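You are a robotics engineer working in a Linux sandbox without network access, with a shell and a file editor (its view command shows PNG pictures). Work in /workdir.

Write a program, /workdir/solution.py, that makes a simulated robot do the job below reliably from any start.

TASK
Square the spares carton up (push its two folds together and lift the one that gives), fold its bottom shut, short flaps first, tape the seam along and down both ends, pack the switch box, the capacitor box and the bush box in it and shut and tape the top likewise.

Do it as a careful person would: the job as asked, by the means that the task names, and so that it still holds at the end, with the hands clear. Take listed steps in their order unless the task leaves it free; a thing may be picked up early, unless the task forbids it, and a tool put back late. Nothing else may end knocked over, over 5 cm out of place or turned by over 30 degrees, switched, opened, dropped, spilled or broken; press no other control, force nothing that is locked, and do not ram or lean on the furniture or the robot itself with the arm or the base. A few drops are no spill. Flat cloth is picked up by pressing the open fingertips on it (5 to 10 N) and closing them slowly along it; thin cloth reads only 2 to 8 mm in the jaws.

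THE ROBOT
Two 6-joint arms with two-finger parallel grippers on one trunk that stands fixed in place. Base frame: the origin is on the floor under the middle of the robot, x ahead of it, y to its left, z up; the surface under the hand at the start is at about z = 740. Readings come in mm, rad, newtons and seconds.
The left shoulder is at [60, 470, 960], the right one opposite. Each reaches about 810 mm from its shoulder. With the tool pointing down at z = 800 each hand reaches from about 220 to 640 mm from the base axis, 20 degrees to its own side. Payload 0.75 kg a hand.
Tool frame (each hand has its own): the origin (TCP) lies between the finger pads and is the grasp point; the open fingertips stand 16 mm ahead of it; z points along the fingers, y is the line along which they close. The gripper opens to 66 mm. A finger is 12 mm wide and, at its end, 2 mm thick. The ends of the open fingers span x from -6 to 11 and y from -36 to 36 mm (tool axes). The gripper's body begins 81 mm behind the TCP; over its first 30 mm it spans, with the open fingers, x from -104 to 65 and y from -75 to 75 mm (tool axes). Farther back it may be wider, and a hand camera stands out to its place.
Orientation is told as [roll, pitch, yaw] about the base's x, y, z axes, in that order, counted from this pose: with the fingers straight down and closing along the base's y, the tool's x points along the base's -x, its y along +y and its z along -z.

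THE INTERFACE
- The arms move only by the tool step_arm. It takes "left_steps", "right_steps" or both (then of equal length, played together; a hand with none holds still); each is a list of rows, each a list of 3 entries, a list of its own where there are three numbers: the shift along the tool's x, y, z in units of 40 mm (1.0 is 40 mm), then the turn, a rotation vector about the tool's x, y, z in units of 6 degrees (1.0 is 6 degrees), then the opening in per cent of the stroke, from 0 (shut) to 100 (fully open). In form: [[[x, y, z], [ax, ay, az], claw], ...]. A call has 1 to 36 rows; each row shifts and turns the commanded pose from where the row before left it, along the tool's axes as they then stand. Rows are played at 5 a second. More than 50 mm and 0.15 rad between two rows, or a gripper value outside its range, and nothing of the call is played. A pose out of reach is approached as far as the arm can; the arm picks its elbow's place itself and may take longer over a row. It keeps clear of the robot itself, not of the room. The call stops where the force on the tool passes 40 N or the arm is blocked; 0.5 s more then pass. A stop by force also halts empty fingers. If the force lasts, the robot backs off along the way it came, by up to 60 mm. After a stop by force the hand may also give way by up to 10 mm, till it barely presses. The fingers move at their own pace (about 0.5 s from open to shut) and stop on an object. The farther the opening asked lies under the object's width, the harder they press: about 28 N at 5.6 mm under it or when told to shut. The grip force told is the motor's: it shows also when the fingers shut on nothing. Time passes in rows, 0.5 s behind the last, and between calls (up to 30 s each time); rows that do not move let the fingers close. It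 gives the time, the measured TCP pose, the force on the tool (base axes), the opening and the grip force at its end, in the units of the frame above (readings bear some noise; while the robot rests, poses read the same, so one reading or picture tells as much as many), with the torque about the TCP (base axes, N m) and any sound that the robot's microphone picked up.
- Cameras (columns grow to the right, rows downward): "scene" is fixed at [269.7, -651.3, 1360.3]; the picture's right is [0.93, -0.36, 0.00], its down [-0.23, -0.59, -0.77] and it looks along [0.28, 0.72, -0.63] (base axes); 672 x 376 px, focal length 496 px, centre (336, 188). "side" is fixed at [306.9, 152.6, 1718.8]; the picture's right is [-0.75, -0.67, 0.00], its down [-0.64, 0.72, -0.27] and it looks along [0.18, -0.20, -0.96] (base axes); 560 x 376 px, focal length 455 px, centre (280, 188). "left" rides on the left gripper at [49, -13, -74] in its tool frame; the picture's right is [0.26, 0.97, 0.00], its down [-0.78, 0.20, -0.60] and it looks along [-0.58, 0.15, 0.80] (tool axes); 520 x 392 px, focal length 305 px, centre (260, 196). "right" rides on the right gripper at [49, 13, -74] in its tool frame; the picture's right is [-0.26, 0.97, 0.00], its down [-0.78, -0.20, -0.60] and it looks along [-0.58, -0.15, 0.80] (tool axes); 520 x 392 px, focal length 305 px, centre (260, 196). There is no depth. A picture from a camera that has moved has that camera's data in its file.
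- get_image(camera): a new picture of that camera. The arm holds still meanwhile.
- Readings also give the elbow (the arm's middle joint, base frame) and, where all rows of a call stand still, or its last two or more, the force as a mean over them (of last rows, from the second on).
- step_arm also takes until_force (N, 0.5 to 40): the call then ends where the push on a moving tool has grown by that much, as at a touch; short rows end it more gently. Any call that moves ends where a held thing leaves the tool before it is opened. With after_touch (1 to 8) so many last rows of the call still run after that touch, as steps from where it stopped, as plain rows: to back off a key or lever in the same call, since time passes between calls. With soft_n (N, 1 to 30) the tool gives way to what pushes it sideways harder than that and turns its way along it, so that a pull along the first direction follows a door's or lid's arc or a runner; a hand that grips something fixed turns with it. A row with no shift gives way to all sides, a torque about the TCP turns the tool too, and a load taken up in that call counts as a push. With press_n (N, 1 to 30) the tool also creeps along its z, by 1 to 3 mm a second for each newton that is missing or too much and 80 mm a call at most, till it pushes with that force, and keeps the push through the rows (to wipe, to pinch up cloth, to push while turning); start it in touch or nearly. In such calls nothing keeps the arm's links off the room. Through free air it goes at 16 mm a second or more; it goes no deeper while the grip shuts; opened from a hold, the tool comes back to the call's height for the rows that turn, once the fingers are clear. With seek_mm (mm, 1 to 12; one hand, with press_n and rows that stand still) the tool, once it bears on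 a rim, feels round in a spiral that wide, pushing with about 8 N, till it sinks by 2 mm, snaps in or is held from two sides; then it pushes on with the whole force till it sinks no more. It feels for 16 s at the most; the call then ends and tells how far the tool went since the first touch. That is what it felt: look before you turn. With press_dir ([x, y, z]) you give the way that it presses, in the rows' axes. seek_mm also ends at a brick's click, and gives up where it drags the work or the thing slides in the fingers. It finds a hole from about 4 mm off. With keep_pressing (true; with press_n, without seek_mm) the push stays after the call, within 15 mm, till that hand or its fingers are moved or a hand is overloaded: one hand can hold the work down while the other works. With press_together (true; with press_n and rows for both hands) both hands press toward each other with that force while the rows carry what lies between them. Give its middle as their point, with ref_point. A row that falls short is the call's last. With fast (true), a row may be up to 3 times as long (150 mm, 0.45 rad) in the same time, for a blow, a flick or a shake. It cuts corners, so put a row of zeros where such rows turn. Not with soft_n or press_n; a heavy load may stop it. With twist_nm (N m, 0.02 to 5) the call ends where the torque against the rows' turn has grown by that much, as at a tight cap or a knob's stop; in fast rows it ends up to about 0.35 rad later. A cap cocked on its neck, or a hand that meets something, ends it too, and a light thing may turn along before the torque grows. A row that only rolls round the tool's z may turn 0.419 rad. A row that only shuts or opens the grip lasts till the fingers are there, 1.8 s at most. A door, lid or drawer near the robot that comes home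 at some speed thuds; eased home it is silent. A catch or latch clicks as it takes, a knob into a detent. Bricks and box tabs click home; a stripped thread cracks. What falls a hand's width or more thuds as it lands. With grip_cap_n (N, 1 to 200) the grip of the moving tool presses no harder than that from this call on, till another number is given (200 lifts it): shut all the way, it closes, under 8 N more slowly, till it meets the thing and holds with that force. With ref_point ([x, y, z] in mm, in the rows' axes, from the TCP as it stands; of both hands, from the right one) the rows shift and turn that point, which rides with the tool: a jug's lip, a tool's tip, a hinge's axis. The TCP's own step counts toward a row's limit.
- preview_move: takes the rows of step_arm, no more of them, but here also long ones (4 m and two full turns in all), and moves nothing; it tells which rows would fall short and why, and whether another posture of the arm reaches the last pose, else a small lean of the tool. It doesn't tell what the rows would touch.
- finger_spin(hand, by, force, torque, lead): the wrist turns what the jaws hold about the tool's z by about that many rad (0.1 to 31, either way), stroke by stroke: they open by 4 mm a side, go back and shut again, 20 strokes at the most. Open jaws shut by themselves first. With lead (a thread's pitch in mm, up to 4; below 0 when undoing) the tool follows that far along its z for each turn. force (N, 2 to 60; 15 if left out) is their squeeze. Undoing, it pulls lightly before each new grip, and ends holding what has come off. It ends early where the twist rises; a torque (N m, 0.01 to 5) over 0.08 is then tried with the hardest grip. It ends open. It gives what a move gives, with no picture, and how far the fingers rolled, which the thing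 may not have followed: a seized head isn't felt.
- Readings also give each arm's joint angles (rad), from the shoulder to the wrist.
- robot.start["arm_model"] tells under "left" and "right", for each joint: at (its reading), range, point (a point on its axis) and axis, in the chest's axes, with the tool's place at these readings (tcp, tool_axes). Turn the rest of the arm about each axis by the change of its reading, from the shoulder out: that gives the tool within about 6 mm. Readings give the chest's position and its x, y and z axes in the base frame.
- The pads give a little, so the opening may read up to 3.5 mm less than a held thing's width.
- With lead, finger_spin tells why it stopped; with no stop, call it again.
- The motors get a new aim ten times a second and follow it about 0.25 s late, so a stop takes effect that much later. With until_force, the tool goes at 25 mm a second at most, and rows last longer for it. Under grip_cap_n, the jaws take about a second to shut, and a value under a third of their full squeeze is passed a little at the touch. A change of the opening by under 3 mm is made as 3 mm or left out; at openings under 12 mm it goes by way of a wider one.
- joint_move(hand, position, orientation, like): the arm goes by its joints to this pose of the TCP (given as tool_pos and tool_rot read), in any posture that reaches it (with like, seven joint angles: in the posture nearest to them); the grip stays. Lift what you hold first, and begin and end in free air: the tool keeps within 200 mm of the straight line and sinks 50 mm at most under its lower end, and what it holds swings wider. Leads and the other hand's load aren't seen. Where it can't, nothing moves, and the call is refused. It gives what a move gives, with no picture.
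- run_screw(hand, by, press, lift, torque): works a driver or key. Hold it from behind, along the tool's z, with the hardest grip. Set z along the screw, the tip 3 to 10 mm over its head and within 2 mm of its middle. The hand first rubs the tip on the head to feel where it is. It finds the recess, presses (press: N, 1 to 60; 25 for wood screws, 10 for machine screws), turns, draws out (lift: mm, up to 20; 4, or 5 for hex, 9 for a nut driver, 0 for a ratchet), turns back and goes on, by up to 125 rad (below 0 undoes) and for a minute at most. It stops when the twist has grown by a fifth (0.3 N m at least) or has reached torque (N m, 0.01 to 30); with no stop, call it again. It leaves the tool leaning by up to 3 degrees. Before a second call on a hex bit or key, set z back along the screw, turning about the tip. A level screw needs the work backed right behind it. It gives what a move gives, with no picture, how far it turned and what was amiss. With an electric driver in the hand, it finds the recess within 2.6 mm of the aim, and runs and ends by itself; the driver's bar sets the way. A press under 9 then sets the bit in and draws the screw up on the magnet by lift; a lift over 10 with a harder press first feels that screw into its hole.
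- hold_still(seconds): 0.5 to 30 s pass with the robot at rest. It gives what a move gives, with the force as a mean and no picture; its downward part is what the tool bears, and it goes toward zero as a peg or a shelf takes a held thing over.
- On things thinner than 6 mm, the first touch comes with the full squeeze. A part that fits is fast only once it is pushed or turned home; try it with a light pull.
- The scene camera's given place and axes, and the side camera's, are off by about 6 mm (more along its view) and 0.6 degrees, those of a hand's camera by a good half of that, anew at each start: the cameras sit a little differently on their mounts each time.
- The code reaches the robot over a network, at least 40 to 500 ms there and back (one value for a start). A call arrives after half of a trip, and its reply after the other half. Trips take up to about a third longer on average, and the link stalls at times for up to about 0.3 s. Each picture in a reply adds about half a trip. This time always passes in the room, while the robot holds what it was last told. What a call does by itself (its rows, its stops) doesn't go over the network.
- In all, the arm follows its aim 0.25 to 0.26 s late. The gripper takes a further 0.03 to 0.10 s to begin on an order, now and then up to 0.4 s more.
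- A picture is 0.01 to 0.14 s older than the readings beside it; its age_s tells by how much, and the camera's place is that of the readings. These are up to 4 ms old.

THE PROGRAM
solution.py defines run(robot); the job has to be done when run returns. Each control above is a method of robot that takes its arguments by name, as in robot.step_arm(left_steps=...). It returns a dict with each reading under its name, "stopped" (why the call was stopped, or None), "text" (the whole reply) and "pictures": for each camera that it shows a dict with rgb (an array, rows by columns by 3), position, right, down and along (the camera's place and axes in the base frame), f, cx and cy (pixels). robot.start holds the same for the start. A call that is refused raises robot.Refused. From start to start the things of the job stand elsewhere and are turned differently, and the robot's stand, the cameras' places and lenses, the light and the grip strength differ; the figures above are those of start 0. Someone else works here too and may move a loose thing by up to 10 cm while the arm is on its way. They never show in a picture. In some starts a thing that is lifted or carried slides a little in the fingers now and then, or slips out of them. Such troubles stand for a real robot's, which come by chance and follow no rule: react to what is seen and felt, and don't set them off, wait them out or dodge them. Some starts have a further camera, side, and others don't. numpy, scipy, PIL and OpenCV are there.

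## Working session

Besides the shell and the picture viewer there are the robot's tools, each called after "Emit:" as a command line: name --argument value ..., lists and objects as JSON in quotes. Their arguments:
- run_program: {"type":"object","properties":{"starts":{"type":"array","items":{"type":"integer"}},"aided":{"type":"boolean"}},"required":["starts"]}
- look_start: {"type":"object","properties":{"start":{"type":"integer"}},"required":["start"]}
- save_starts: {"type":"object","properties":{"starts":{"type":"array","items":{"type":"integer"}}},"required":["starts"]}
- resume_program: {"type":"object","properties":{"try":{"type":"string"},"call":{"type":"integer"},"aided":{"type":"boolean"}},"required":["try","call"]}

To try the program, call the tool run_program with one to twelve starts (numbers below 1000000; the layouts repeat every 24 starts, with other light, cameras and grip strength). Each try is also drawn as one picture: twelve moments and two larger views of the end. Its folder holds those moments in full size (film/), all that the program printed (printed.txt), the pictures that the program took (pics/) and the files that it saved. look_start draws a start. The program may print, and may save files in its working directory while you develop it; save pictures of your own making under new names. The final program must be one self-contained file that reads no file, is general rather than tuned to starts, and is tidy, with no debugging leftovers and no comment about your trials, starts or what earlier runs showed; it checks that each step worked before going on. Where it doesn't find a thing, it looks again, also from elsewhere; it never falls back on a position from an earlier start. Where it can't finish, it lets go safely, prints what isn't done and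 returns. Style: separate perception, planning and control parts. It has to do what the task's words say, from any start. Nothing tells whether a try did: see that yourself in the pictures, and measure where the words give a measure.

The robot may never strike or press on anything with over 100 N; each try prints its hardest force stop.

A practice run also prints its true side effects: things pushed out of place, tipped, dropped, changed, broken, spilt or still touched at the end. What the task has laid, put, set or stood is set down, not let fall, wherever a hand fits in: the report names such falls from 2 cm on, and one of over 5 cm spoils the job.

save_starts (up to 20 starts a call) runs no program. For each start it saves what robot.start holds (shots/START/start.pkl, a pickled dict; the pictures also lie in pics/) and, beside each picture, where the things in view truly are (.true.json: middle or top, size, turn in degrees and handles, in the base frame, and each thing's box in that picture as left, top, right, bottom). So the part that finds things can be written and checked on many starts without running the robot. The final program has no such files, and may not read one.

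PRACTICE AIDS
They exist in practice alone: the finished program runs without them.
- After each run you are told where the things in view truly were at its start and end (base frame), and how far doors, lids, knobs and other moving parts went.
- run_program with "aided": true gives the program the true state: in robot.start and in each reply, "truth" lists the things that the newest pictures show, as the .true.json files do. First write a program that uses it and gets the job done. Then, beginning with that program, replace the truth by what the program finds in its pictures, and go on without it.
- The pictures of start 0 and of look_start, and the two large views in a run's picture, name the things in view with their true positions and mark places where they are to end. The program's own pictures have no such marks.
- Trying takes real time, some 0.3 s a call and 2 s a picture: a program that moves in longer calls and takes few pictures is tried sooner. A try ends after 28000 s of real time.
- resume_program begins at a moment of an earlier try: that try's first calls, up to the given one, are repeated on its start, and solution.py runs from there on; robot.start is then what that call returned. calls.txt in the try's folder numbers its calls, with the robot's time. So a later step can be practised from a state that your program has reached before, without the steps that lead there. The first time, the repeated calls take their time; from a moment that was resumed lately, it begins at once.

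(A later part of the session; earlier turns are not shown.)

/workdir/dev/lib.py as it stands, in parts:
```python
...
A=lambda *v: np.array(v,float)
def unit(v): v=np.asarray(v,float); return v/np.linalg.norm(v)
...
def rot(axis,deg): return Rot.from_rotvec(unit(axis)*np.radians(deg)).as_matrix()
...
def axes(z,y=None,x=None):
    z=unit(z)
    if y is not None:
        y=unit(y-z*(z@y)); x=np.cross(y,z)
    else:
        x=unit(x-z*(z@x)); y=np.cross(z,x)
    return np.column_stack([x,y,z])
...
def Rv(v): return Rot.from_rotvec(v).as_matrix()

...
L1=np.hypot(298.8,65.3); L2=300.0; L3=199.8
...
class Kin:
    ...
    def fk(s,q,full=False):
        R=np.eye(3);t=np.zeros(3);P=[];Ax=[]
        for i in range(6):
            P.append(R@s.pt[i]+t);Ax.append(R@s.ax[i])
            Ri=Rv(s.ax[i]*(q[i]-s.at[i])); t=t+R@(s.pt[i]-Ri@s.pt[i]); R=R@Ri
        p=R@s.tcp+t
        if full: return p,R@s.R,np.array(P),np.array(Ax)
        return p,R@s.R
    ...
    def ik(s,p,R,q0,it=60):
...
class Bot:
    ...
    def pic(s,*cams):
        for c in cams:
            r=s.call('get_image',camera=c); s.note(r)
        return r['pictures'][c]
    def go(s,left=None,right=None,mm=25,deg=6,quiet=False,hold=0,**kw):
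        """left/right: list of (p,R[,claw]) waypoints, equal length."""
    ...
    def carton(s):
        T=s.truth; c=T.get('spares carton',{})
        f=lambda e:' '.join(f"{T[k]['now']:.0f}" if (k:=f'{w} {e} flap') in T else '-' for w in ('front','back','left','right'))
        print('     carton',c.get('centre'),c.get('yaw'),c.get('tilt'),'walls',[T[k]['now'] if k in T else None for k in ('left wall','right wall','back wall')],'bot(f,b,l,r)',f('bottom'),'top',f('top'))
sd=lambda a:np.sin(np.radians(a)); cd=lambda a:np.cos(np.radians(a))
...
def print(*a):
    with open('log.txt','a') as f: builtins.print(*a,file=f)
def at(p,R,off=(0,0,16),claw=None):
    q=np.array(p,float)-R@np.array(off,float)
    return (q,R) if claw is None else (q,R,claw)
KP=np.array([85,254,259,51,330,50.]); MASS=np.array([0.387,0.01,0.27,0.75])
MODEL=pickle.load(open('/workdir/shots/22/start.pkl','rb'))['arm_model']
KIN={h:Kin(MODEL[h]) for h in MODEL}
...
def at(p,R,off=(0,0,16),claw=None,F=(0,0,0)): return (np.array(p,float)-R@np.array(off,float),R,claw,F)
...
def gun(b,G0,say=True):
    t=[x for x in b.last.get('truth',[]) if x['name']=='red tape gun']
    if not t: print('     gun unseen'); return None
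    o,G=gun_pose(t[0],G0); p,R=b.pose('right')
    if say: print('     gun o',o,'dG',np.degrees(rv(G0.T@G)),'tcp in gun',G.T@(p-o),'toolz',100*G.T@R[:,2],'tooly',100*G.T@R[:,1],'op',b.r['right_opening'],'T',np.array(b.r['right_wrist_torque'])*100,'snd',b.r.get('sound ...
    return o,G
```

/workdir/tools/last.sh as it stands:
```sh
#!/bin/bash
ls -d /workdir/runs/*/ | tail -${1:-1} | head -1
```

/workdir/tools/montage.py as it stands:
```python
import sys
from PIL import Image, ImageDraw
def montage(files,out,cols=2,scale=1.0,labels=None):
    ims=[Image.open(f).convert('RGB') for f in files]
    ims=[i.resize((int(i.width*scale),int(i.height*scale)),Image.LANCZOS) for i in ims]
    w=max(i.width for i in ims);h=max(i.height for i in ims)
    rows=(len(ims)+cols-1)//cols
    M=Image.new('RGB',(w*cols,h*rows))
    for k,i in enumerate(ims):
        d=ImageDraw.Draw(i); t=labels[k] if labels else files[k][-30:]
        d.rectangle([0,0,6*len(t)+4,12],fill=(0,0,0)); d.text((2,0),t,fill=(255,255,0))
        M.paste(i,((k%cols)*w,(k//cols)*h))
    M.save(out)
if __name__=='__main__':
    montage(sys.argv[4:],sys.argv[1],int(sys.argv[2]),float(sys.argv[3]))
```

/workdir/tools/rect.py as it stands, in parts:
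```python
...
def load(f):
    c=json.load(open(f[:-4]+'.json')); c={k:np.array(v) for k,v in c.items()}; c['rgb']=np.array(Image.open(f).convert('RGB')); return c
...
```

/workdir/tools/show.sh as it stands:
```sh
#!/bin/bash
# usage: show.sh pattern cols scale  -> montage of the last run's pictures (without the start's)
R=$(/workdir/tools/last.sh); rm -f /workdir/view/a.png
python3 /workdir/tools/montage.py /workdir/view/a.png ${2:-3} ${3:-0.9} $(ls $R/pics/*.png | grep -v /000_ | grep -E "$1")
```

```bash
cd /workdir; R=$(tools/last.sh); cat $R/log.txt | cut -c1-220; tools/show.sh "." 4 0.8
```

```text
#24 |l [458  20 844] e[-2  0  4] F[-2  2  1] |r [ 569 -120  981] e[ 0 -2 -3] F[-7 -3 -5] || [452, 30, 742] y-90 t0 w2.0 B[0 0 0 -] T[0 0 0 -0]
     gun o [ 545.5 -149.2  784.4] dG [-2.9 -6.8 -1.5] tcp in gun [-196.8   35.9   -3.8] toolz [ 49.2   4.3 -86.9] tooly [-1.9 99.9  3.9] op 21.6 T [ 9.  8. -3.] snd None
#26 |r [ 569 -111  963] e[  0   3 -15] F[ 7  2 -3] || [452, 30, 743] y-90 t1 w2.0 B[0 0 0 -] T[0 0 0 -0]
     gun o [ 546.2 -110.1  764.7] dG [ 2.2  0.8 -0.8] tcp in gun [-196.3   37.1   -3.3] toolz [ 50.6   0.9 -86.3] tooly [ -1.4 100.    0.2] op 21.6 T [-5. 18.  1.] snd None
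#27 |r [ 565 -117  962] e[ -5   3 -15] F[-5 -1  4] || [452, 30, 745] y-90 t2 w2.0 B[0 0 0 -] T[0 0 0 -0]
     gun o [ 545.3 -125.8  764.2] dG [-5.1 -0.5  0. ] tcp in gun [-195.9   37.7   -4. ] toolz [ 51.1   7.6 -85.6] tooly [-1.2 99.7  8.1] op 21.6 T [18. 18. -3.] snd None
#29 |r [ 545 -125  962] e[  5  -6 -16] F[5 2 6] || [452, 30, 745] y-90 t2 w2.0 B[0 0 0 -] T[0 0 0 -0]
     gun o [ 525.1 -133.4  764.2] dG [-2.9 -0.7  0. ] tcp in gun [-195.2   37.1   -3.7] toolz [ 50.9   6.2 -85.9] tooly [-1.6 99.8  6.2] op 21.6 T [ 8.  6. -1.] snd None
#30 |r [ 515 -125  962] e[  5  -5 -16] F[4 1 5] || [452, 30, 746] y-90 t2 w2.0 B[0 0 0 -] T[0 -1 0 -0]
     gun o [ 496.6 -133.3  763.8] dG [-2.8 -0.7  0.6] tcp in gun [-195.1   37.7   -4. ] toolz [ 50.9   5.3 -85.9] tooly [-0.5 99.8  5.9] op 21.6 T [-2.  8.  3.] snd None
#31 |r [ 484 -126  961] e[  4  -6 -16] F[4 1 4] || [452, 30, 746] y-90 t2 w2.0 B[0 0 0 -] T[0 -1 0 -0]
     gun o [ 464.3 -134.8  764.2] dG [-5.1 -0.5  0. ] tcp in gun [-194.5   37.7   -4. ] toolz [ 51.5   9.4 -85.2] tooly [-1.7 99.5 10. ] op 21.6 T [-12.  15.   5.] snd None
#32 |r [ 454 -125  961] e[  3  -5 -16] F[4 1 4] || [452, 30, 746] y-90 t2 w2.0 B[-0 0 0 -] T[0 -1 0 -0]
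     gun o [ 435.6 -132.3  763.8] dG [-2.8 -0.7  0.6] tcp in gun [-194.6   37.3   -3.4] toolz [ 51.3   5.3 -85.7] tooly [-0.8 99.8  5.7] op 21.6 T [ 3. 11.  2.] snd None
#35 |r [ 443 -122 1004] e[  3  -3 -19] F[ 1  0 -7] || [452, 30, 742] y-90 t0 w2.0 B[-0 0 0 -] T[0 -1 0 -0]
     gun o [ 420.6 -130.5  806.6] dG [-3.  -0.7 -0.6] tcp in gun [-195.2   37.4   -3.7] toolz [ 51.    6.  -85.8] tooly [-1.5 99.8  6. ] op 21.6 T [ 7.  4. -4.] snd None
```

View /workdir/view/a.png

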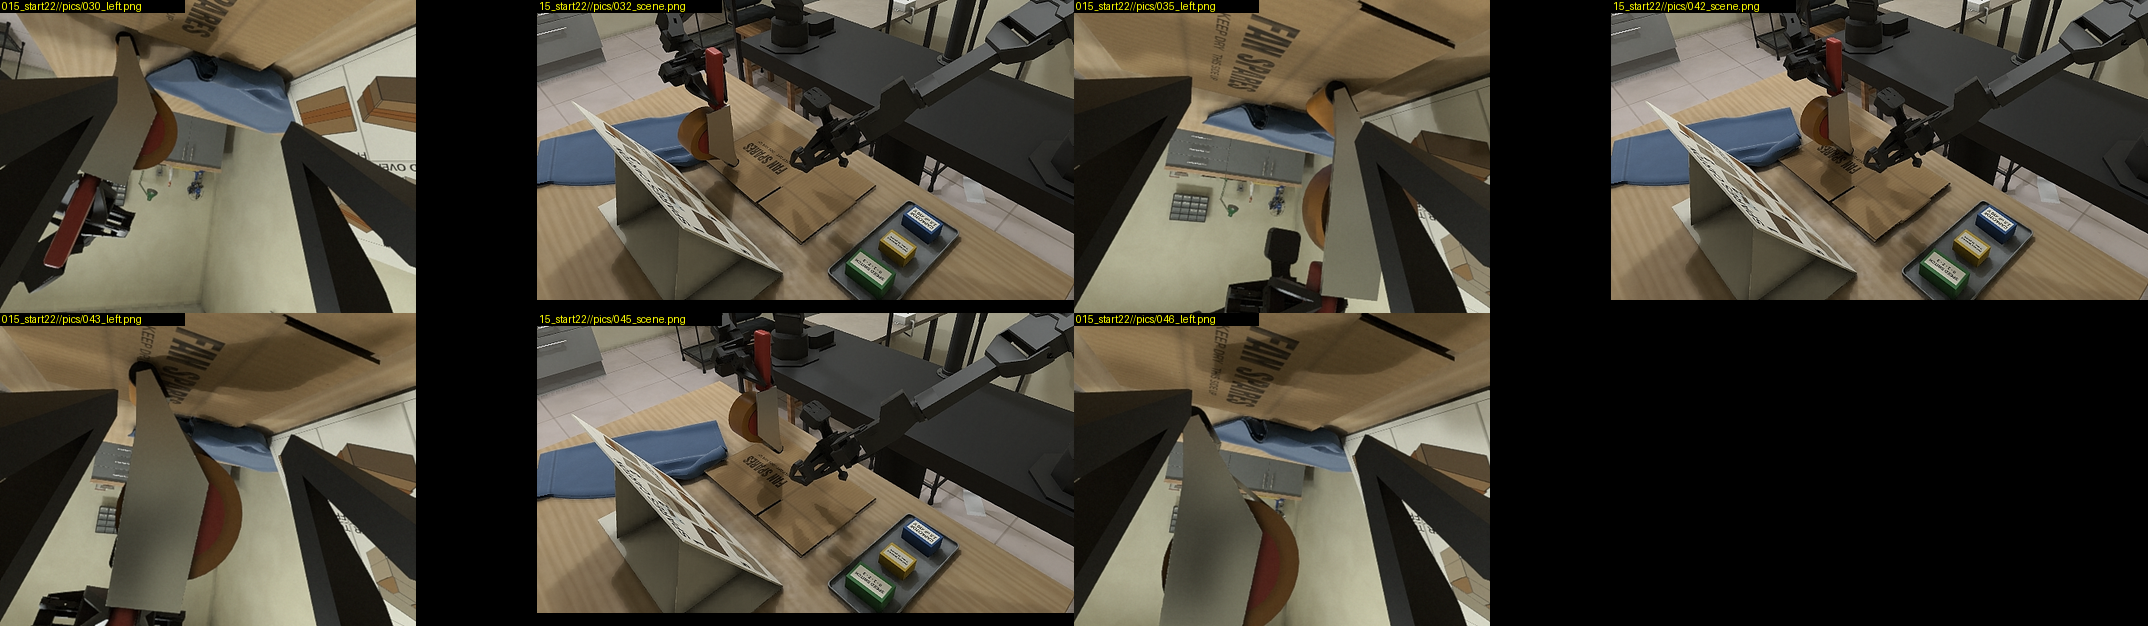

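```bash
cd /workdir
cat > /tmp/reach.py <<'EOF'
import sys; sys.path.insert(0,'/workdir/dev')
from lib import *
import builtins; print=builtins.print
beta=53; Tg=axes(A(cd(beta),0,-sd(beta)),y=Y); tg=A(-196,33.5,-4)
K=KIN['right']
def best(p,R,qs):
    out=[]
    for q0 in qs:
        q,e=K.ik(p,R,q0); 
        if e<1: out.append(q)
    return out
for yaw in (0,30,45,60,90):
  for c in (A(400,-60,0),A(400,-110,0),A(440,-110,0)):
    d=rot(Z,yaw)@Y   # pull direction
    res=[]
    for top in (911,836):
        q=A(0.6,0.1,1.8,0.5,1.0,0.5); m=9; E=0; Q=[]
        for s,dz,phi in [(-122,-50,-20),(-122,-50,10),(-122,0,10),(-110,12,30),(0,12,45),(110,12,45),(122,0,55),(122,-50,70),(122,-50,20),(122,-50,0)]:
            gx=-d*sd(phi)-Z*cd(phi); gy=-d*cd(phi)+Z*sd(phi); G=np.column_stack([gx,gy,np.cross(gx,gy)])
            o=c+d*s+Z*(top+dz)
            q,e=K.ik(o+G@tg,G@Tg,q,200); E=max(E,e); Q.append(q)
        Q=np.array(Q); res.append(f"top {top} err {E:.0f} min {Q.min(0)} max {Q.max(0)}")
    print(yaw,c[:2],*res,sep=' | ')
EOF
python3 /tmp/reach.py; python3 - <<'EOF'
import json
for s in range(24):
    T={}
    for c in ('side','scene','left','right'):
        d=json.load(open(f'/workdir/shots/{s}/pics/000_{c}.true.json'))
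        d=d if isinstance(d,list) else d['things']
        for t in d: T[t['name']]=t
    f=lambda n:(T[n]['centre'][:2],T[n]['yaw']) if n in T else None
    g=T.get('red tape gun',{})
    print(s,'carton',f('spares carton'),'gun',f('red tape gun'),g.get('tilt'),g.get('foot_top_z'),'tray',f('spares tray'),'leaf',f('leaflet'),'shorts',f('work shorts'))
EOF
```

```text
0 | [400. -60.] | top 911 err 227 min [ 0.7 -0.3  0.   1.9 -1.8  0.4] max [ 1.4  1.2  2.3  2.2 -0.4  1.6] | top 836 err 529 min [ 0.8 -0.4  0.  -1.2  0.5 -2.7] max [ 1.5  1.2  3.   3.1  2.  -0.3]
0 | [ 400. -110.] | top 911 err 191 min [ 0.5 -0.4  0.3  1.9 -1.8  0.5] max [ 1.3  1.1  2.4  2.4 -0.3  1.4] | top 836 err 517 min [ 0.5 -0.6  0.   1.9 -1.8 -1.5] max [1.3 1.2 3.  3.1 0.6 1.4]
0 | [ 440. -110.] | top 911 err 229 min [ 0.4 -0.3  0.   1.9 -1.8  0.1] max [ 1.3  1.2  2.3  2.6 -0.2  1.2] | top 836 err 685 min [ 0.4 -0.8  1.9  3.1  0.2 -1.5] max [ 1.7  0.9  3.   3.1  1.6 -0.2]
30 | [400. -60.] | top 911 err 234 min [ 0.3 -0.   0.4 -1.3  0.5  2.4] max [1.6 1.1 1.9 1.  1.6 3.1] | top 836 err 269 min [ 0.3  0.   0.   1.5 -1.8 -0.5] max [1.6 1.2 2.  2.8 0.4 1.8]
30 | [ 400. -110.] | top 911 err 360 min [ 0.2 -0.1  0.  -1.4  0.4  2.2] max [1.6 1.2 1.9 1.1 2.2 3.1] | top 836 err 156 min [ 0.2 -0.1  0.4  1.5 -1.6  0.5] max [1.6 1.2 2.1 2.5 0.5 1.8]
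30 | [ 440. -110.] | top 911 err 337 min [ 0.1 -0.   0.  -1.4  0.4  2.3] max [1.5 1.2 1.8 1.  2.2 3.1] | top 836 err 321 min [ 0.1  0.   0.  -1.4  0.2  1.8] max [1.5 1.2 2.  1.4 2.2 3.1]
45 | [400. -60.] | top 911 err 186 min [ 0.3  0.1  0.6 -1.4  0.4  2.2] max [1.7 1.1 1.7 1.  1.5 3.1] | top 836 err 240 min [ 0.3  0.1  0.6 -1.4  0.1  1.9] max [1.7 1.2 1.9 1.2 1.4 3.1]
45 | [ 400. -110.] | top 911 err 198 min [ 0.2 -0.   1.1 -1.4  0.4  2.1] max [1.7 0.8 1.8 1.  1.4 3.1] | top 836 err 258 min [ 0.2  0.   1.1 -1.4  0.2  1.9] max [1.7 1.  2.  1.2 1.4 3.1]
45 | [ 440. -110.] | top 911 err 180 min [ 0.1  0.   1.1 -1.4  0.4  2.2] max [1.6 0.8 1.7 1.  1.4 3.1] | top 836 err 242 min [ 0.1  0.1  1.1 -1.5  0.2  1.9] max [1.6 1.  1.9 1.1 1.3 3.1]
60 | [400. -60.] | top 911 err 178 min [ 0.3  0.1  1.1 -1.5  0.4  2.2] max [1.8 0.7 1.8 0.9 1.3 3.1] | top 836 err 234 min [ 0.3  0.1  1.3 -1.6  0.1  1.8] max [1.8 0.8 1.9 1.1 1.3 3.1]
60 | [ 400. -110.] | top 911 err 203 min [ 0.2 -0.1  1.2 -1.5  0.4  2. ] max [1.8 0.5 1.9 1.  1.3 3.1] | top 836 err 254 min [ 0.2  0.   1.3 -1.6  0.1  1.6] max [1.8 0.7 2.1 1.1 1.3 3.1]
60 | [ 440. -110.] | top 911 err 206 min [ 0.2  0.   0.9 -1.6  0.4  2. ] max [1.7 0.7 1.9 0.9 1.2 3.1] | top 836 err 243 min [ 0.2  0.1  1.1 -1.7  0.2  1.7] max [1.7 0.7 2.  1.  1.2 3.1]
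90 | [400. -60.] | top 911 err 521 min [0.4 1.2 0.  0.7 1.6 2.4] max [1.1 1.2 0.  1.5 2.2 3.1] | top 836 err 546 min [0.4 1.2 0.  0.8 1.6 2.3] max [1.  1.2 0.  1.6 2.2 3.1]
90 | [ 400. -110.] | top 911 err 550 min [0.3 1.2 0.  0.9 1.7 2.3] max [0.9 1.2 0.  1.6 2.2 3.1] | top 836 err 573 min [0.3 1.2 0.  0.9 1.6 2.2] max [0.9 1.2 0.  1.6 2.2 3.1]
90 | [ 440. -110.] | top 911 err 544 min [0.3 1.2 0.  0.8 1.7 2.3] max [0.8 1.2 0.  1.6 2.2 3.1] | top 836 err 567 min [0.3 1.2 0.  0.9 1.6 2.2] max [0.8 1.2 0.  1.6 2.2 3.1]
0 carton ([401.0, -5.0], -101.0) gun None None None tray ([498.0, 269.0], -81.0) leaf None shorts None
1 carton ([402.0, 4.0], -81.0) gun ([435.0, -321.0], 13.0) 0 [740.0, 798.0] tray ([442.0, 267.0], -73.0) leaf None shorts None
2 carton ([448.0, 25.0], -98.0) gun None None None tray None leaf None shorts None
3 carton ([493.0, 34.0], -85.0) gun ([452.0, -335.0], 6.0) 0 [740.0, 798.0] tray ([490.0, 267.0], -98.0) leaf None shorts None
4 carton None gun None None None tray ([435.0, 272.0], -68.0) leaf None shorts None
5 carton ([414.0, 57.0], -71.0) gun ([462.0, -311.0], -11.0) 0 [740.0, 798.0] tray ([439.0, 288.0], -101.0) leaf None shorts None
6 carton ([471.0, 52.0], -89.0) gun ([436.0, -309.0], 13.0) 0 [740.0, 798.0] tray ([483.0, 260.0], -82.0) leaf None shorts None
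7 carton ([437.0, 4.0], -108.0) gun ([445.0, -343.0], 3.0) 0 [740.0, 798.0] tray ([460.0, 281.0], -102.0) leaf None shorts None
8 carton None gun None None None tray ([481.0, 274.0], -104.0) leaf None shorts None
9 carton ([405.0, 38.0], -68.0) gun None None None tray ([459.0, 289.0], -100.0) leaf None shorts None
10 carton ([412.0, 7.0], -77.0) gun ([437.0, -330.0], -11.0) 0 [740.0, 798.0] tray ([437.0, 260.0], -105.0) leaf None shorts None
11 carton ([437.0, -16.0], -78.0) gun None None None tray ([429.0, 230.0], -88.0) leaf None shorts None
12 carton None gun ([436.0, -342.0], 3.0) 0 [740.0, 798.0] tray ([437.0, 271.0], -87.0) leaf ([769.0, -49.0], -75.0) shorts None
13 carton ([477.0, 3.0], -87.0) gun None None None tray ([454.0, 277.0], -100.0) leaf None shorts None
14 carton ([423.0, 14.0], -104.0) gun None None None tray ([463.0, 295.0], -113.0) leaf None shorts None
15 carton ([413.0, 21.0], -98.0) gun None None None tray ([501.0, 274.0], -100.0) leaf None shorts None
16 carton ([495.0, 0.0], -96.0) gun None None None tray ([435.0, 252.0], -87.0) leaf None shorts None
17 carton ([445.0, 20.0], -78.0) gun ([427.0, -307.0], -4.0) 0 [740.0, 798.0] tray ([428.0, 254.0], -85.0) leaf None shorts None
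18 carton None gun ([433.0, -399.0], 2.0) 0 [740.0, 798.0] tray ([447.0, 315.0], -105.0) leaf ([706.0, -72.0], -98.0) shorts None
19 carton ([432.0, 49.0], -113.0) gun None None None tray ([454.0, 291.0], -87.0) leaf None shorts None
20 carton None gun ([460.0, -305.0], 14.0) 1 [739.0, 800.0] tray ([435.0, 287.0], -87.0) leaf None shorts None
21 carton ([452.0, 30.0], -90.0) gun None None None tray ([452.0, 285.0], -90.0) leaf ([742.0, -45.0], -90.0) shorts None
22 carton ([452.0, 30.0], -90.0) gun ([472.0, -375.0], 0.0) 1 [739.0, 800.0] tray ([452.0, 285.0], -90.0) leaf ([742.0, -45.0], -90.0) shorts None
23 carton ([452.0, 30.0], -90.0) gun None None None tray ([452.0, 285.0], -90.0) leaf None shorts None
```

```bash
cd /workdir; python3 - <<'EOF'
import sys; sys.path.insert(0,'/workdir/dev')
from lib import *
import builtins; print=builtins.print
np.set_printoptions(precision=3)
for h in KIN:
    p,R,P,Ax=KIN[h].fk(np.zeros(6),True); print(h,p,R.T,P,Ax,sep='\n')
print(MODEL['right'])
for s in (0,3,7,11,15):
    d=pickle.load(open(f'shots/{s}/start.pkl','rb')); K=Kin(d['arm_model']['right'],d['chest position']); p,R,P,Ax=K.fk(np.zeros(6),True); print(s,d['chest position'],p,P[1],P[4])
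EOF
```

```text
left
[ 119.507  470.    1759.807]
[[ 1.    -0.001  0.001]
 [ 0.001  1.     0.   ]
 [-0.001 -0.     1.   ]]
[[  60.     470.     912.   ]
 [  60.     470.     960.   ]
 [ 119.528  470.034 1260.021]
 [ 119.545  469.939 1460.04 ]
 [ 119.602  470.003 1560.061]
 [ 119.661  469.995 1664.787]]
[[ 0.  0. -1.]
 [-0.  1.  0.]
 [-0.  1.  0.]
 [-0.  0. -1.]
 [-0.  1.  0.]
 [-0.  0. -1.]]
right
[ 119.539 -470.016 1759.636]
[[ 1.     0.001  0.001]
 [-0.001  1.     0.   ]
 [-0.001 -0.     1.   ]]
[[  60.    -470.     911.9  ]
 [  60.    -470.     960.   ]
 [ 119.567 -470.041 1259.964]
 [ 119.614 -470.021 1460.021]
 [ 119.623 -469.997 1559.981]
 [ 119.67  -469.998 1664.711]]
[[ 0.  0.  1.]
 [-0.  1.  0.]
 [-0.  1. -0.]
 [ 0.  0.  1.]
 [ 0.  1.  0.]
 [ 0. -0.  1.]]
{'at': [0.97372, 0.63216, 0.0, 0.72484, 0.00122, 1.80799, 0.96517], 'range': [[-3.05433, 3.05433], [-1.81514, 1.22173], [0.0, 0.0], [0.03491, 3.10669], [-3.05433, 3.05433], [-1.8326, 2.19911], [-3.05433, 3.05433]], 'point': [[60.0, -470.0, -48.1], [60.0, -470.0, 0.0], [60.0, -470.0, 0.0], [186.7, -283.7, 206.8], [296.6, -122.0, 249.2], [351.5, -41.2, 270.4], [350.0, -43.2, 165.7]], 'axis': [[0.0, 0.0, 1.0], [-0.827, 0.5622, 0.0], [0.0, 0.0, 0.0], [-0.827, 0.5622, 0.0], [0.5494, 0.8082, 0.2121], [-0.8271, 0.562, 0.0011], [-0.0141, -0.0188, -0.9997]], 'slides': [False, False, False, False, False, False, False], 'tcp': [348.8, -45.0, 70.8], 'tool_axes': [[-0.9999, -0.0079, 0.0135], [-0.0081, 0.9998, -0.0187], [-0.0134, -0.0188, -0.9997]]}
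0 [-0.2, -0.0, 960.0] [ 119.275 -469.94  1759.74 ] [  59.8 -470.   960. ] [ 119.364 -469.966 1559.989]
3 [-0.2, 0.1, 959.9] [ 119.167 -469.923 1759.656] [  59.8 -469.9  959.9] [ 119.302 -469.884 1559.907]
7 [-0.1, 0.1, 960.0] [ 119.397 -469.954 1759.813] [  59.9 -469.9  960. ] [ 119.511 -469.889 1560.052]
11 [0.3, 0.0, 960.0] [ 119.693 -470.016 1759.706] [  60.3 -470.   960. ] [ 119.886 -469.99  1559.957]
15 [-0.1, -0.1, 960.2] [ 119.439 -470.099 1759.891] [  59.9 -470.1  960.2] [ 119.504 -470.11  1560.135]
```

```bash
cd /workdir; cat > dev/kin.py <<'EOF'
import numpy as np
from scipy.spatial.transform import Rotation as Rot
X,Y,Z=np.eye(3)
def Rz(a): c,s=np.cos(a),np.sin(a); return np.array([[c,-s,0],[s,c,0],[0,0,1.]])
def Ry(a): c,s=np.cos(a),np.sin(a); return np.array([[c,0,s],[0,1,0],[-s,0,c]])
LIM=np.array([[-3.054,3.054],[-1.815,1.2217],[0.035,3.107],[-3.054,3.054],[-1.8326,2.199],[-3.054,3.054]])
UP=np.array([59.55,0,300.]); L1=np.linalg.norm(UP); DL=np.arctan2(UP[0],UP[2]); L2=300.; L3=199.7
class Arm:
    def __init__(s,side): s.sh=np.array([60.,470.*side,960.]); s.sg=-side
    def chain(s,q):
        R0=Rz(s.sg*q[0]); R1=R0@Ry(q[1]); R2=R1@Ry(q[2]); R3=R2@Rz(s.sg*q[3]); R4=R3@Ry(q[4]); R=R4@Rz(s.sg*q[5])
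        e=s.sh+R1@UP; w=e+L2*R2[:,2]; p=w+L3*R[:,2]
        return p,R,np.array([s.sh,s.sh,e,w,w,w]),np.array([s.sg*Z,R0[:,1],R0[:,1],s.sg*R2[:,2],R3[:,1],s.sg*R[:,2]])
    def fk(s,q): return s.chain(q)[:2]
    def iks(s,p,R):
        w=p-L3*R[:,2]-s.sh; a=np.arctan2(w[1],w[0]); d=np.linalg.norm(w)
        b=np.arccos(np.clip((d*d-L1*L1-L2*L2)/(2*L1*L2),-1,1))
        q1=np.arctan2(np.hypot(w[0],w[1]),w[2])-np.arctan2(L2*np.sin(b),L1+L2*np.cos(b))-DL; q2=b+DL
        M=(Rz(a)@Ry(q1+q2)).T@R; out=[]
        for k in (1,-1):
            out.append(np.array([s.sg*a,q1,q2,s.sg*np.arctan2(k*M[1,2],k*M[0,2]),k*np.arccos(np.clip(M[2,2],-1,1)),s.sg*np.arctan2(k*M[2,1],-k*M[2,0])]))
        return out,L1+L2-d
    def ik(s,p,R,near=None):
        qs,room=s.iks(p,R); near=np.zeros(6) if near is None else near
        q=min(qs,key=lambda q:abs(q[3]-near[3])+0.5*abs(q[5]-near[5])+10*max(0,-margin(q)))
        return q,room
def margin(q): return min((q-LIM[:,0]).min(),(LIM[:,1]-q).min())
ARM={'left':Arm(1),'right':Arm(-1)}
EOF
cat > /tmp/reach.py <<'EOF'
import sys; sys.path.insert(0,'/workdir/dev')
from lib import *
from kin import ARM,margin
import builtins; print=builtins.print
K=ARM['right']
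q=A(0.3,0.4,2.4,-2.6,0.34,2.9); print(K.fk(q)[0],KIN['right'].fk(q)[0],K.ik(*K.fk(q),q)[0]); print(ARM['left'].fk(q)[0],KIN['left'].fk(q)[0],ARM['left'].ik(*ARM['left'].fk(q),q)[0])
beta=53; Tg=axes(A(cd(beta),0,-sd(beta)),y=Y); tg=A(-196,33.5,-4)
for yaw in (0,30,45,60,90):
  for c in (A(400,-60,0),A(400,-120,0),A(460,-120,0)):
    d=rot(Z,yaw)@Y   # pull direction
    res=[]
    for top in (911,836):
        q=None; E=999; Q=[]
        for s,dz,phi in [(-122,-50,-20),(-122,-50,10),(-122,0,10),(-110,12,30),(0,12,45),(110,12,45),(122,0,55),(122,-50,70),(122,-50,20),(122,-50,0)]:
            gx=-d*sd(phi)-Z*cd(phi); gy=-d*cd(phi)+Z*sd(phi); G=np.column_stack([gx,gy,np.cross(gx,gy)])
            o=c+d*s+Z*(top+dz)
            q,e=K.ik(o+G@tg,G@Tg,q); E=min(E,e); Q.append(q)
        Q=np.array(Q); res.append(f"{top} room {E:.0f} min {Q.min(0)} max {Q.max(0)}")
    print(yaw,c[:2],*res,sep=' | ')
EOF
python3 /tmp/reach.py
```

```text
[ 441.8 -387.8  772.2] [ 441.8 -387.9  772.2] [ 0.3  0.4  2.4 -2.6  0.3  2.9]
[441.8 387.8 772.2] [442.  387.8 772.3] [ 0.3  0.4  2.4 -2.6  0.3  2.9]
0 | [400. -60.] | 911 room -233 min [ 0.7 -0.3  0.2 -1.4  0.4 -2.8] max [ 1.3  1.3  2.3 -0.9  2.  -1.5] | 836 room -233 min [ 0.7 -0.2  0.2 -1.7  0.4 -2.7] max [ 1.3  1.4  2.4 -0.9  1.9 -0.7]
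0 | [ 400. -120.] | 911 room -175 min [ 0.4 -0.4  0.2 -1.4  0.3 -2.8] max [ 1.3  1.3  2.4 -0.6  2.  -1.7] | 836 room -175 min [ 0.4 -0.3  0.2 -2.1  0.2 -2.7] max [ 1.3  1.4  2.5 -1.   1.9 -0.5]
0 | [ 460. -120.] | 911 room -191 min [ 0.3 -0.2  0.2 -1.4  0.2 -2.8] max [ 1.3  1.3  2.2 -0.4  1.9 -1.9] | 836 room -191 min [ 0.3 -0.1  0.2  0.7 -1.9  0.4] max [ 1.3  1.4  2.4  2.2 -0.1  2.9]
30 | [400. -60.] | 911 room -81 min [ 0.3 -0.   0.2  1.  -1.7  0.2] max [1.6 1.3 1.9 2.6 0.5 2.4] | 836 room -80 min [ 0.3  0.   0.2 -1.7 -0.4 -2.8] max [ 1.6  1.4  2.  -0.8  1.6 -1.3]
30 | [ 400. -120.] | 911 room -21 min [ 0.1 -0.1  0.2  1.1 -1.7  0.2] max [1.6 1.3 2.  2.8 0.6 2.2] | 836 room -20 min [ 0.1 -0.1  0.2  1.4 -1.6  0.4] max [1.6 1.4 2.1 2.5 0.5 1.7]
30 | [ 460. -120.] | 911 room -24 min [ 0.1  0.   0.2  1.  -1.6  0. ] max [1.5 1.3 1.8 2.9 0.6 2.3] | 836 room -23 min [ 0.1  0.1  0.2  1.3 -1.6  0.2] max [1.5 1.4 1.9 2.8 0.6 1.9]
45 | [400. -60.] | 911 room 13 min [ 0.3  0.1  0.6  0.  -1.5  0.4] max [1.7 1.1 1.7 2.6 0.8 2.9] | 836 room 14 min [ 0.3  0.1  0.6  0.  -1.4  0.5] max [1.7 1.2 1.9 2.2 0.7 2.9]
45 | [ 400. -120.] | 911 room 73 min [ 0.1 -0.1  1.2  0.2 -1.4  0.3] max [1.7 0.8 1.9 2.6 0.9 2.6] | 836 room 73 min [ 0.1 -0.   1.2  0.4 -1.4  0.7] max [1.7 0.9 2.  2.1 0.8 2.5]
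45 | [ 460. -120.] | 911 room 76 min [ 0.1  0.1  1.2  0.3 -1.3  0.1] max [1.6 0.8 1.7 2.9 0.9 2.5] | 836 room 76 min [ 0.1  0.1  1.2  0.5 -1.3  0.5] max [1.6 0.9 1.9 2.5 0.8 2.3]
60 | [400. -60.] | 911 room 63 min [ 0.3  0.1  1.1 -0.4 -1.3  0.6] max [1.8 0.7 1.8 2.3 1.  3.1] | 836 room 84 min [ 0.3  0.1  1.3  0.  -1.3  0.2] max [1.8 0.8 1.9 2.4 0.9 3.1]
60 | [ 400. -120.] | 911 room 76 min [ 0.2 -0.1  1.2 -0.1 -1.3  0.6] max [1.8 0.5 2.  2.2 1.1 2.9] | 836 room 97 min [ 0.2 -0.   1.3 -0.3 -1.3  1. ] max [1.8 0.7 2.1 1.8 1.  2.9]
60 | [ 460. -120.] | 911 room 20 min [ 0.2  0.   0.7  0.1 -1.2  0.4] max [1.6 0.8 1.9 2.4 1.3 2.6] | 836 room 39 min [ 0.2  0.1  0.9  0.3 -1.2  1. ] max [1.6 0.8 2.  1.8 1.1 2.2]
90 | [400. -60.] | 911 room -74 min [ 0.4 -0.3  0.2  0.1 -1.   0.4] max [1.8 1.1 2.4 2.  1.6 2.3] | 836 room -57 min [ 0.4 -0.2  0.2 -0.1 -1.2  1.1] max [1.8 1.2 2.4 1.5 1.5 2.3]
90 | [ 400. -120.] | 911 room -53 min [ 0.3 -0.5  0.2  0.8 -1.1  0.3] max [1.9 1.1 2.6 2.1 1.7 2.3] | 836 room -36 min [ 0.3 -0.4  0.2  0.9 -1.3 -0.3] max [1.9 1.2 2.6 2.5 1.6 2.2]
90 | [ 460. -120.] | 911 room -109 min [ 0.3 -0.4  0.2 -0.3 -1.   0.9] max [1.6 1.1 2.7 1.3 1.7 2.6] | 836 room -93 min [ 0.3 -0.3  0.2  0.3 -1.3  0.1] max [1.6 1.2 2.7 2.  1.6 2.1]
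```

```bash
cd /workdir; cat > dev/lib2.py <<'EOF'
from lib import *
import lib
from kin import ARM,margin,LIM
from collections import namedtuple
def deflection(h,q,F=(0,0,0)):
    p,R,P,Ax=ARM[h].chain(q); J=np.vstack([np.cross(Ax,p-P).T,Ax.T])
    def g(c,upto): return np.cross(Ax,c-P)@(-Z)/100*(np.arange(6)<upto)
    tau=MASS[0]*g(p-100*R[:,2],6)+MASS[2]*g(P[4],3)+MASS[3]*g(P[2],2)-J[:3].T@np.array(F,float)/1000
    return J@(tau/KP)
def mv(b,left=None,right=None,**kw):
    W={}
    for h,ws in (('left',left),('right',right)):
        if ws is None: continue
        q=b.q(h); W[h]=[]; c=b.claw[h]
        for w in (ws if isinstance(ws,list) else [ws]):
            q,room=ARM[h].ik(w[0],w[1],q)
            if room<3 or margin(q)<0.03: print('   UNREACH',h,w[0],round(room),q)
            d=deflection(h,q,w[3] if len(w)>3 else (0,0,0))
            c=c if len(w)<3 or w[2] is None else w[2]
            W[h].append((w[0]-d[:3],Rv(-d[3:])@w[1],c)); b.want[h]=(w[0],w[1])
    return b.go(**W,**kw)
def travel(b,left=None,right=None,near={},**kw):
    """through joint space to each pose"""
    W={h:(w if isinstance(w,list) else [w]) for h,w in (('left',left),('right',right)) if w is not None}
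    n=max(len(w) for w in W.values()); q={h:b.q(h) for h in W}; out={h:[] for h in W}
    for i in range(n):
        ws={h:W[h][min(i,len(W[h])-1)] for h in W}
        q1={h:ARM[h].ik(w[0],w[1],near.get(h))[0] for h,w in ws.items()}
        k=max(1,int(np.ceil(max(max(np.abs(q1[h]-q[h]).max()/0.13,np.linalg.norm(ARM[h].fk(q1[h])[0]-ARM[h].fk(q[h])[0])/35) for h in W))))
        for h in W: out[h]+=[(*ARM[h].fk(q[h]+(q1[h]-q[h])*j/k),ws[h][2] if len(ws[h])>2 else None) for j in range(1,k+1)]
        q=q1
    r=mv(b,**out,mm=48,deg=8.4,**kw)
    for h in W:
        if np.abs(b.q(h)-q[h]).max()>0.3: print('   BRANCH',h,b.q(h),q[h])
    return r
Bot.mv=mv; Bot.travel=travel
def resume(robot,run,n):
    b=Bot(robot,f'/workdir/runs/{run}/st/{n}.pkl'); b.want=dict(b.cmd); return b
def box(b):
    """centre of the wall box and its axes u (to the left wall), v (front to back wall), w (to the top) from the truth"""
    T=b.truth; fresh={x['name'].replace('spares carton ','') for x in b.last.get('truth',[])}
    pts={'spares carton':(0,-73.5,0)}
    for e,s in (('top',1),('bottom',-1)):
        pts[f'front {e} flap']=(0,-73.5,48*s); pts[f'back {e} flap']=(0,73.5,48*s); pts[f'left {e} flap']=(108.5,0,44*s); pts[f'right {e} flap']=(-108.5,0,44*s)
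    pts.update({'left wall':(108.5,0,0),'right wall':(-108.5,0,0),'back wall':(0,73.5,0)})
    P=np.array([pts[k] for k in pts if k in fresh],float); Q=np.array([T[k]['pivot' if 'flap' in k else 'centre'] for k in pts if k in fresh])
    R=Rot.align_vectors(Q-Q.mean(0),P-P.mean(0))[0].as_matrix()
    return Q.mean(0)-R@P.mean(0),R
EOF
cat > solution.py <<'EOF'
import sys; sys.path.insert(0,'/workdir/dev')
from lib2 import *
def run(robot):
    b=resume(robot,'011_start22',65)
    b.pic('side','scene'); c,C=box(b); print(c,C.T*100)
    u=C[:,0]
    def grip(c,u,g,gap,F=0,t=55):
        o={}
        for h,s in (('left',1),('right',-1)):
            R=axes(-s*u*sd(t)-g*cd(t),x=-g)
            o[h]=at(c+s*u*(110+gap),R,claw=80,F=-s*u*F)
        return o
    def path(L): return {h:[x[h] for x in L] for h in ('left','right')}
    gdir=lambda u,a:rot(u,a)@Z
    c1=c+10*Z
    b.travel(**grip(c1+70*Z,u,gdir(u,-65),40)); print(b.q('left'),b.q('right'))
    b.mv(**path([grip(c1,u,gdir(u,-65),25),grip(c1,u,gdir(u,-65),0,7)]),mm=12,hold=1)
    b.mv(**grip(c1+85*Z,u,gdir(u,-65),0,7),mm=12); b.pic('scene')
    u2=rot(Z,45)@Y; c2=A(410,-80,863)
    L=[]
    for k in np.linspace(0,1,7)[1:]:
        uu=unit(u+(u2-u)*k); L.append(grip((c1+85*Z)*(1-k)+k*(c2+45*Z),uu,gdir(uu,-65+90*k),0,7))
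    b.mv(**path(L),mm=20,deg=5); b.pic('scene'); c,C=box(b); print(c,C.T*100)
    b.mv(**grip(c2+10*rot(u2,90)@Z,u2,gdir(u2,25),0,7),mm=8,hold=1)
    b.mv(**grip(c2,u2,gdir(u2,25),25),mm=8,hold=1)
    b.pic('side','scene'); c,C=box(b); print(c,C.T*100); print(b.q('left'),b.q('right'))
EOF
```

```text
(no output)
```

Emit:
resume_program --try "011_start22" --call 65 --aided true

```text
start 22: the program ran to its end; ended at 229 s after 12 calls; force stops 0; side effects: spares carton back is still touched; picture: runs/016_start22/film.png
truly, at the start (base frame, mm): spares carton middle [452.0, 30.0, 742.0], turned -90.0 degrees; switch box middle [537.0, 285.0, 762.0], turned -87.0 degrees; spares carton inside top [410.0, 30.0, 818.0], turned -90.0 degrees; capacitor box middle [367.0, 285.0, 761.0], turned -93.0 degrees; bush box middle [452.0, 285.0, 759.0], turned -90.0 degrees; spares tray middle [452.0, 285.0, 746.0], turned -90.0 degrees; spares carton back bottom flap middle [366.0, -120.0, 751.0], turned to 0.0 degrees (shut 90.0, open 0.0); spares carton front bottom flap middle [366.0, 30.0, 742.0], turned to 0.0 degrees (shut 90.0, open 0.0); spares carton left bottom flap middle [370.0, 65.0, 748.0], turned to 0.0 degrees (shut 90.0, open 0.0); spares carton back wall middle [452.0, -120.0, 751.0], turned to 178.0 degrees (shut 90.0, open 0.0); spares carton left wall middle [452.0, 65.0, 748.0], turned to 2.0 degrees (shut 90.0, open 0.0); spares carton back top flap middle [539.0, -120.0, 751.0], turned to 0.0 degrees (shut 90.0, open 0.0); spares carton front top flap middle [539.0, 30.0, 742.0], turned to 0.0 degrees (shut 90.0, open 0.0); spares carton left top flap middle [535.0, 65.0, 748.0], turned to 0.0 degrees (shut 90.0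, open 0.0); leaflet middle [742.0, -45.0, 873.0], turned -90.0 degrees; red tape gun middle [472.0, -375.0, 769.0], turned 0.0 degrees
truly, at the end (base frame, mm): spares carton middle [426.0, -96.0, 742.0], turned -59.0 degrees; switch box middle [537.0, 285.0, 762.0], turned -87.0 degrees; spares carton inside top [390.0, -118.0, 818.0], turned -59.0 degrees; capacitor box middle [367.0, 285.0, 761.0], turned -93.0 degrees; bush box middle [452.0, 285.0, 759.0], turned -90.0 degrees; spares carton back wall middle [372.0, -8.0, 854.0], turned to 46.6 degrees (shut 90.0, open 0.0); spares carton right top flap middle [527.0, -104.0, 799.0], turned to 0.3 degrees (shut 90.0, open 0.0); spares carton left wall middle [341.0, 43.0, 797.0], turned to 133.4 degrees (shut 90.0, open 0.0); spares carton right wall middle [457.0, -147.0, 799.0], turned to 133.4 degrees (shut 90.0, open 0.0); spares carton back bottom flap middle [298.0, -53.0, 854.0], turned to 0.1 degrees (shut 90.0, open 0.0); spares carton left bottom flap middle [271.0, 0.0, 797.0], turned to 0.0 degrees (shut 90.0, open 0.0); spares carton back top flap middle [446.0, 37.0, 853.0], turned to 1.1 degrees (shut 90.0, open 0.0); spares carton left top flap middle [411.0, 86.0, 797.0], turned to -0.2 degrees (shut 90.0, open 0.0); spares carton right bottom flap middle [386.0, -190.0, 799.0], turned to -0.0 degrees (shut 90.0, open 0.0); spares carton front top flap middle [499.0, -52.0, 743.0], turned to 1.3 degrees (shut 90.0, open 0.0); spares carton front bottom flap middle [352.0, -141.0, 742.0], turned to 0.8 degrees (shut 90.0, open 0.0)
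truly, parts that move: spares carton back bottom flap turns from 90 (shut) to 0 (open) degrees: 0 at the start, 0 to 0.1 on the way, 0.1 at the end; spares carton front bottom flap turns from 90 (shut) to 0 (open) degrees: 0 at the start, 0 to 1.2 on the way, 0.8 at the end; spares carton left bottom flap turns from 90 (shut) to 0 (open) degrees: 0 at the start, 0 to 0 on the way, 0 at the end; spares carton back wall turns from 90 (shut) to 0 (open) degrees: 178 at the start, 45 to 178 on the way, 46.6 at the end; spares carton left wall turns from 90 (shut) to 0 (open) degrees: 2 at the start, 2 to 135 on the way, 133.4 at the end; spares carton back top flap turns from 90 (shut) to 0 (open) degrees: 0 at the start, 0 to 1.1 on the way, 1.1 at the end; spares carton front top flap turns from 90 (shut) to 0 (open) degrees: 0 at the start, 0 to 1.3 on the way, 1.3 at the end; spares carton left top flap turns from 90 (shut) to 0 (open) degrees: 0 at the start, -0.2 to 0 on the way, -0.2 at the end
```

```bash
cd /workdir; R=$(tools/last.sh); cat $R/log.txt | cut -c1-220; tools/show.sh "." 3 0.8
```

```text
[461.7 -58.3 818.3] [[  1.5 100.   -1.1]
 [  0.4   1.1 100. ]
 [100.   -1.5  -0.4]]
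#68 |l [459 107 894] e[ 3  2 -7] F[ 2 -1 -2] |r [ 454 -218  898] e[ 3  3 -6] F[ 2  1 -2] || [462, -62, 742] y-91 t0 w92.8 B[1 0 0 -0] T[1 0 -0 0]
[ 0.6  0.5  2.1 -0.6 -0.8 -0.9] [ 0.3  0.4  2.3 -0.9 -1.  -0.8]
#69 |l [461  73 834] e[6 8 3] F[-5 16  5] |r [ 463 -195  835] e[ 12 -13   2] F[ -2 -14   4] || [474, -63, 742] y-89 t0 w90.7 B[1 0 0 -0] T[1 0 -0 0]
#70 |l [461  72 905] e[  6   7 -11] F[ 0  8 -4] |r [ 466 -195  911] e[ 15 -14  -8] F[  3 -10  -3] || [475, -62, 814] y-88 t1 w87.9 B[1 0 0 -0] T[1 0 -0 0]
   UNREACH right [ 495.4 -172.6  918.1] 21 [ 0.3  1.   0.7 -2.3 -1.9  1.4]
   UNREACH right [ 499.8 -164.3  916.3] -28 [ 0.4  1.3  0.2 -2.2 -2.2  1.8]
#72 |l [346  20 915] e[20 10 -1] F[ 2 -1 -1] |r [ 483 -152  924] e[-17  12   8] F[-6 -2  1] || [426, -96, 742] y-59 t0 w94.4 B[1 0 0 -0] T[1 0 -0 0]
[423.  -91.2 818.3] [[-51.9  85.4  -2.5]
 [ -1.3   2.2 100. ]
 [ 85.5  51.9  -0. ]]
   UNREACH right [ 506.9 -157.2  871.3] -34 [ 0.4  1.4  0.2 -2.2 -2.2  1.7]
#74 |l [357  26 888] e[24  9 16] F[ 0 -1  3] |r [ 496 -137  882] e[-11  21  11] F[-7 -2  1] || [426, -96, 742] y-59 t0 w123.1 B[1 0 0 -0] T[1 1 -0 0]
   UNREACH right [ 517.5 -182.   871.3] -36 [ 0.3  1.4  0.2 -2.2 -2.2  1.7]
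#75 |l [340  40 871] e[32 13  0] F[ 2 -2  0] |r [ 505 -161  867] e[-13  21  -4] F[6 3 0] || [426, -96, 742] y-59 t0 w133.4 B[1 0 0 -0] T[1 1 -0 0]
[398.8 -52.  798. ] [[-50.5  83.1 -23.4]
 [-12.2  20.   97.2]
 [ 85.4  52.    0. ]]
[ 1.   0.4  2.1 -0.2 -0.3  0.4] [ 0.3  1.1  0.6 -2.3 -1.8  1.4]
```

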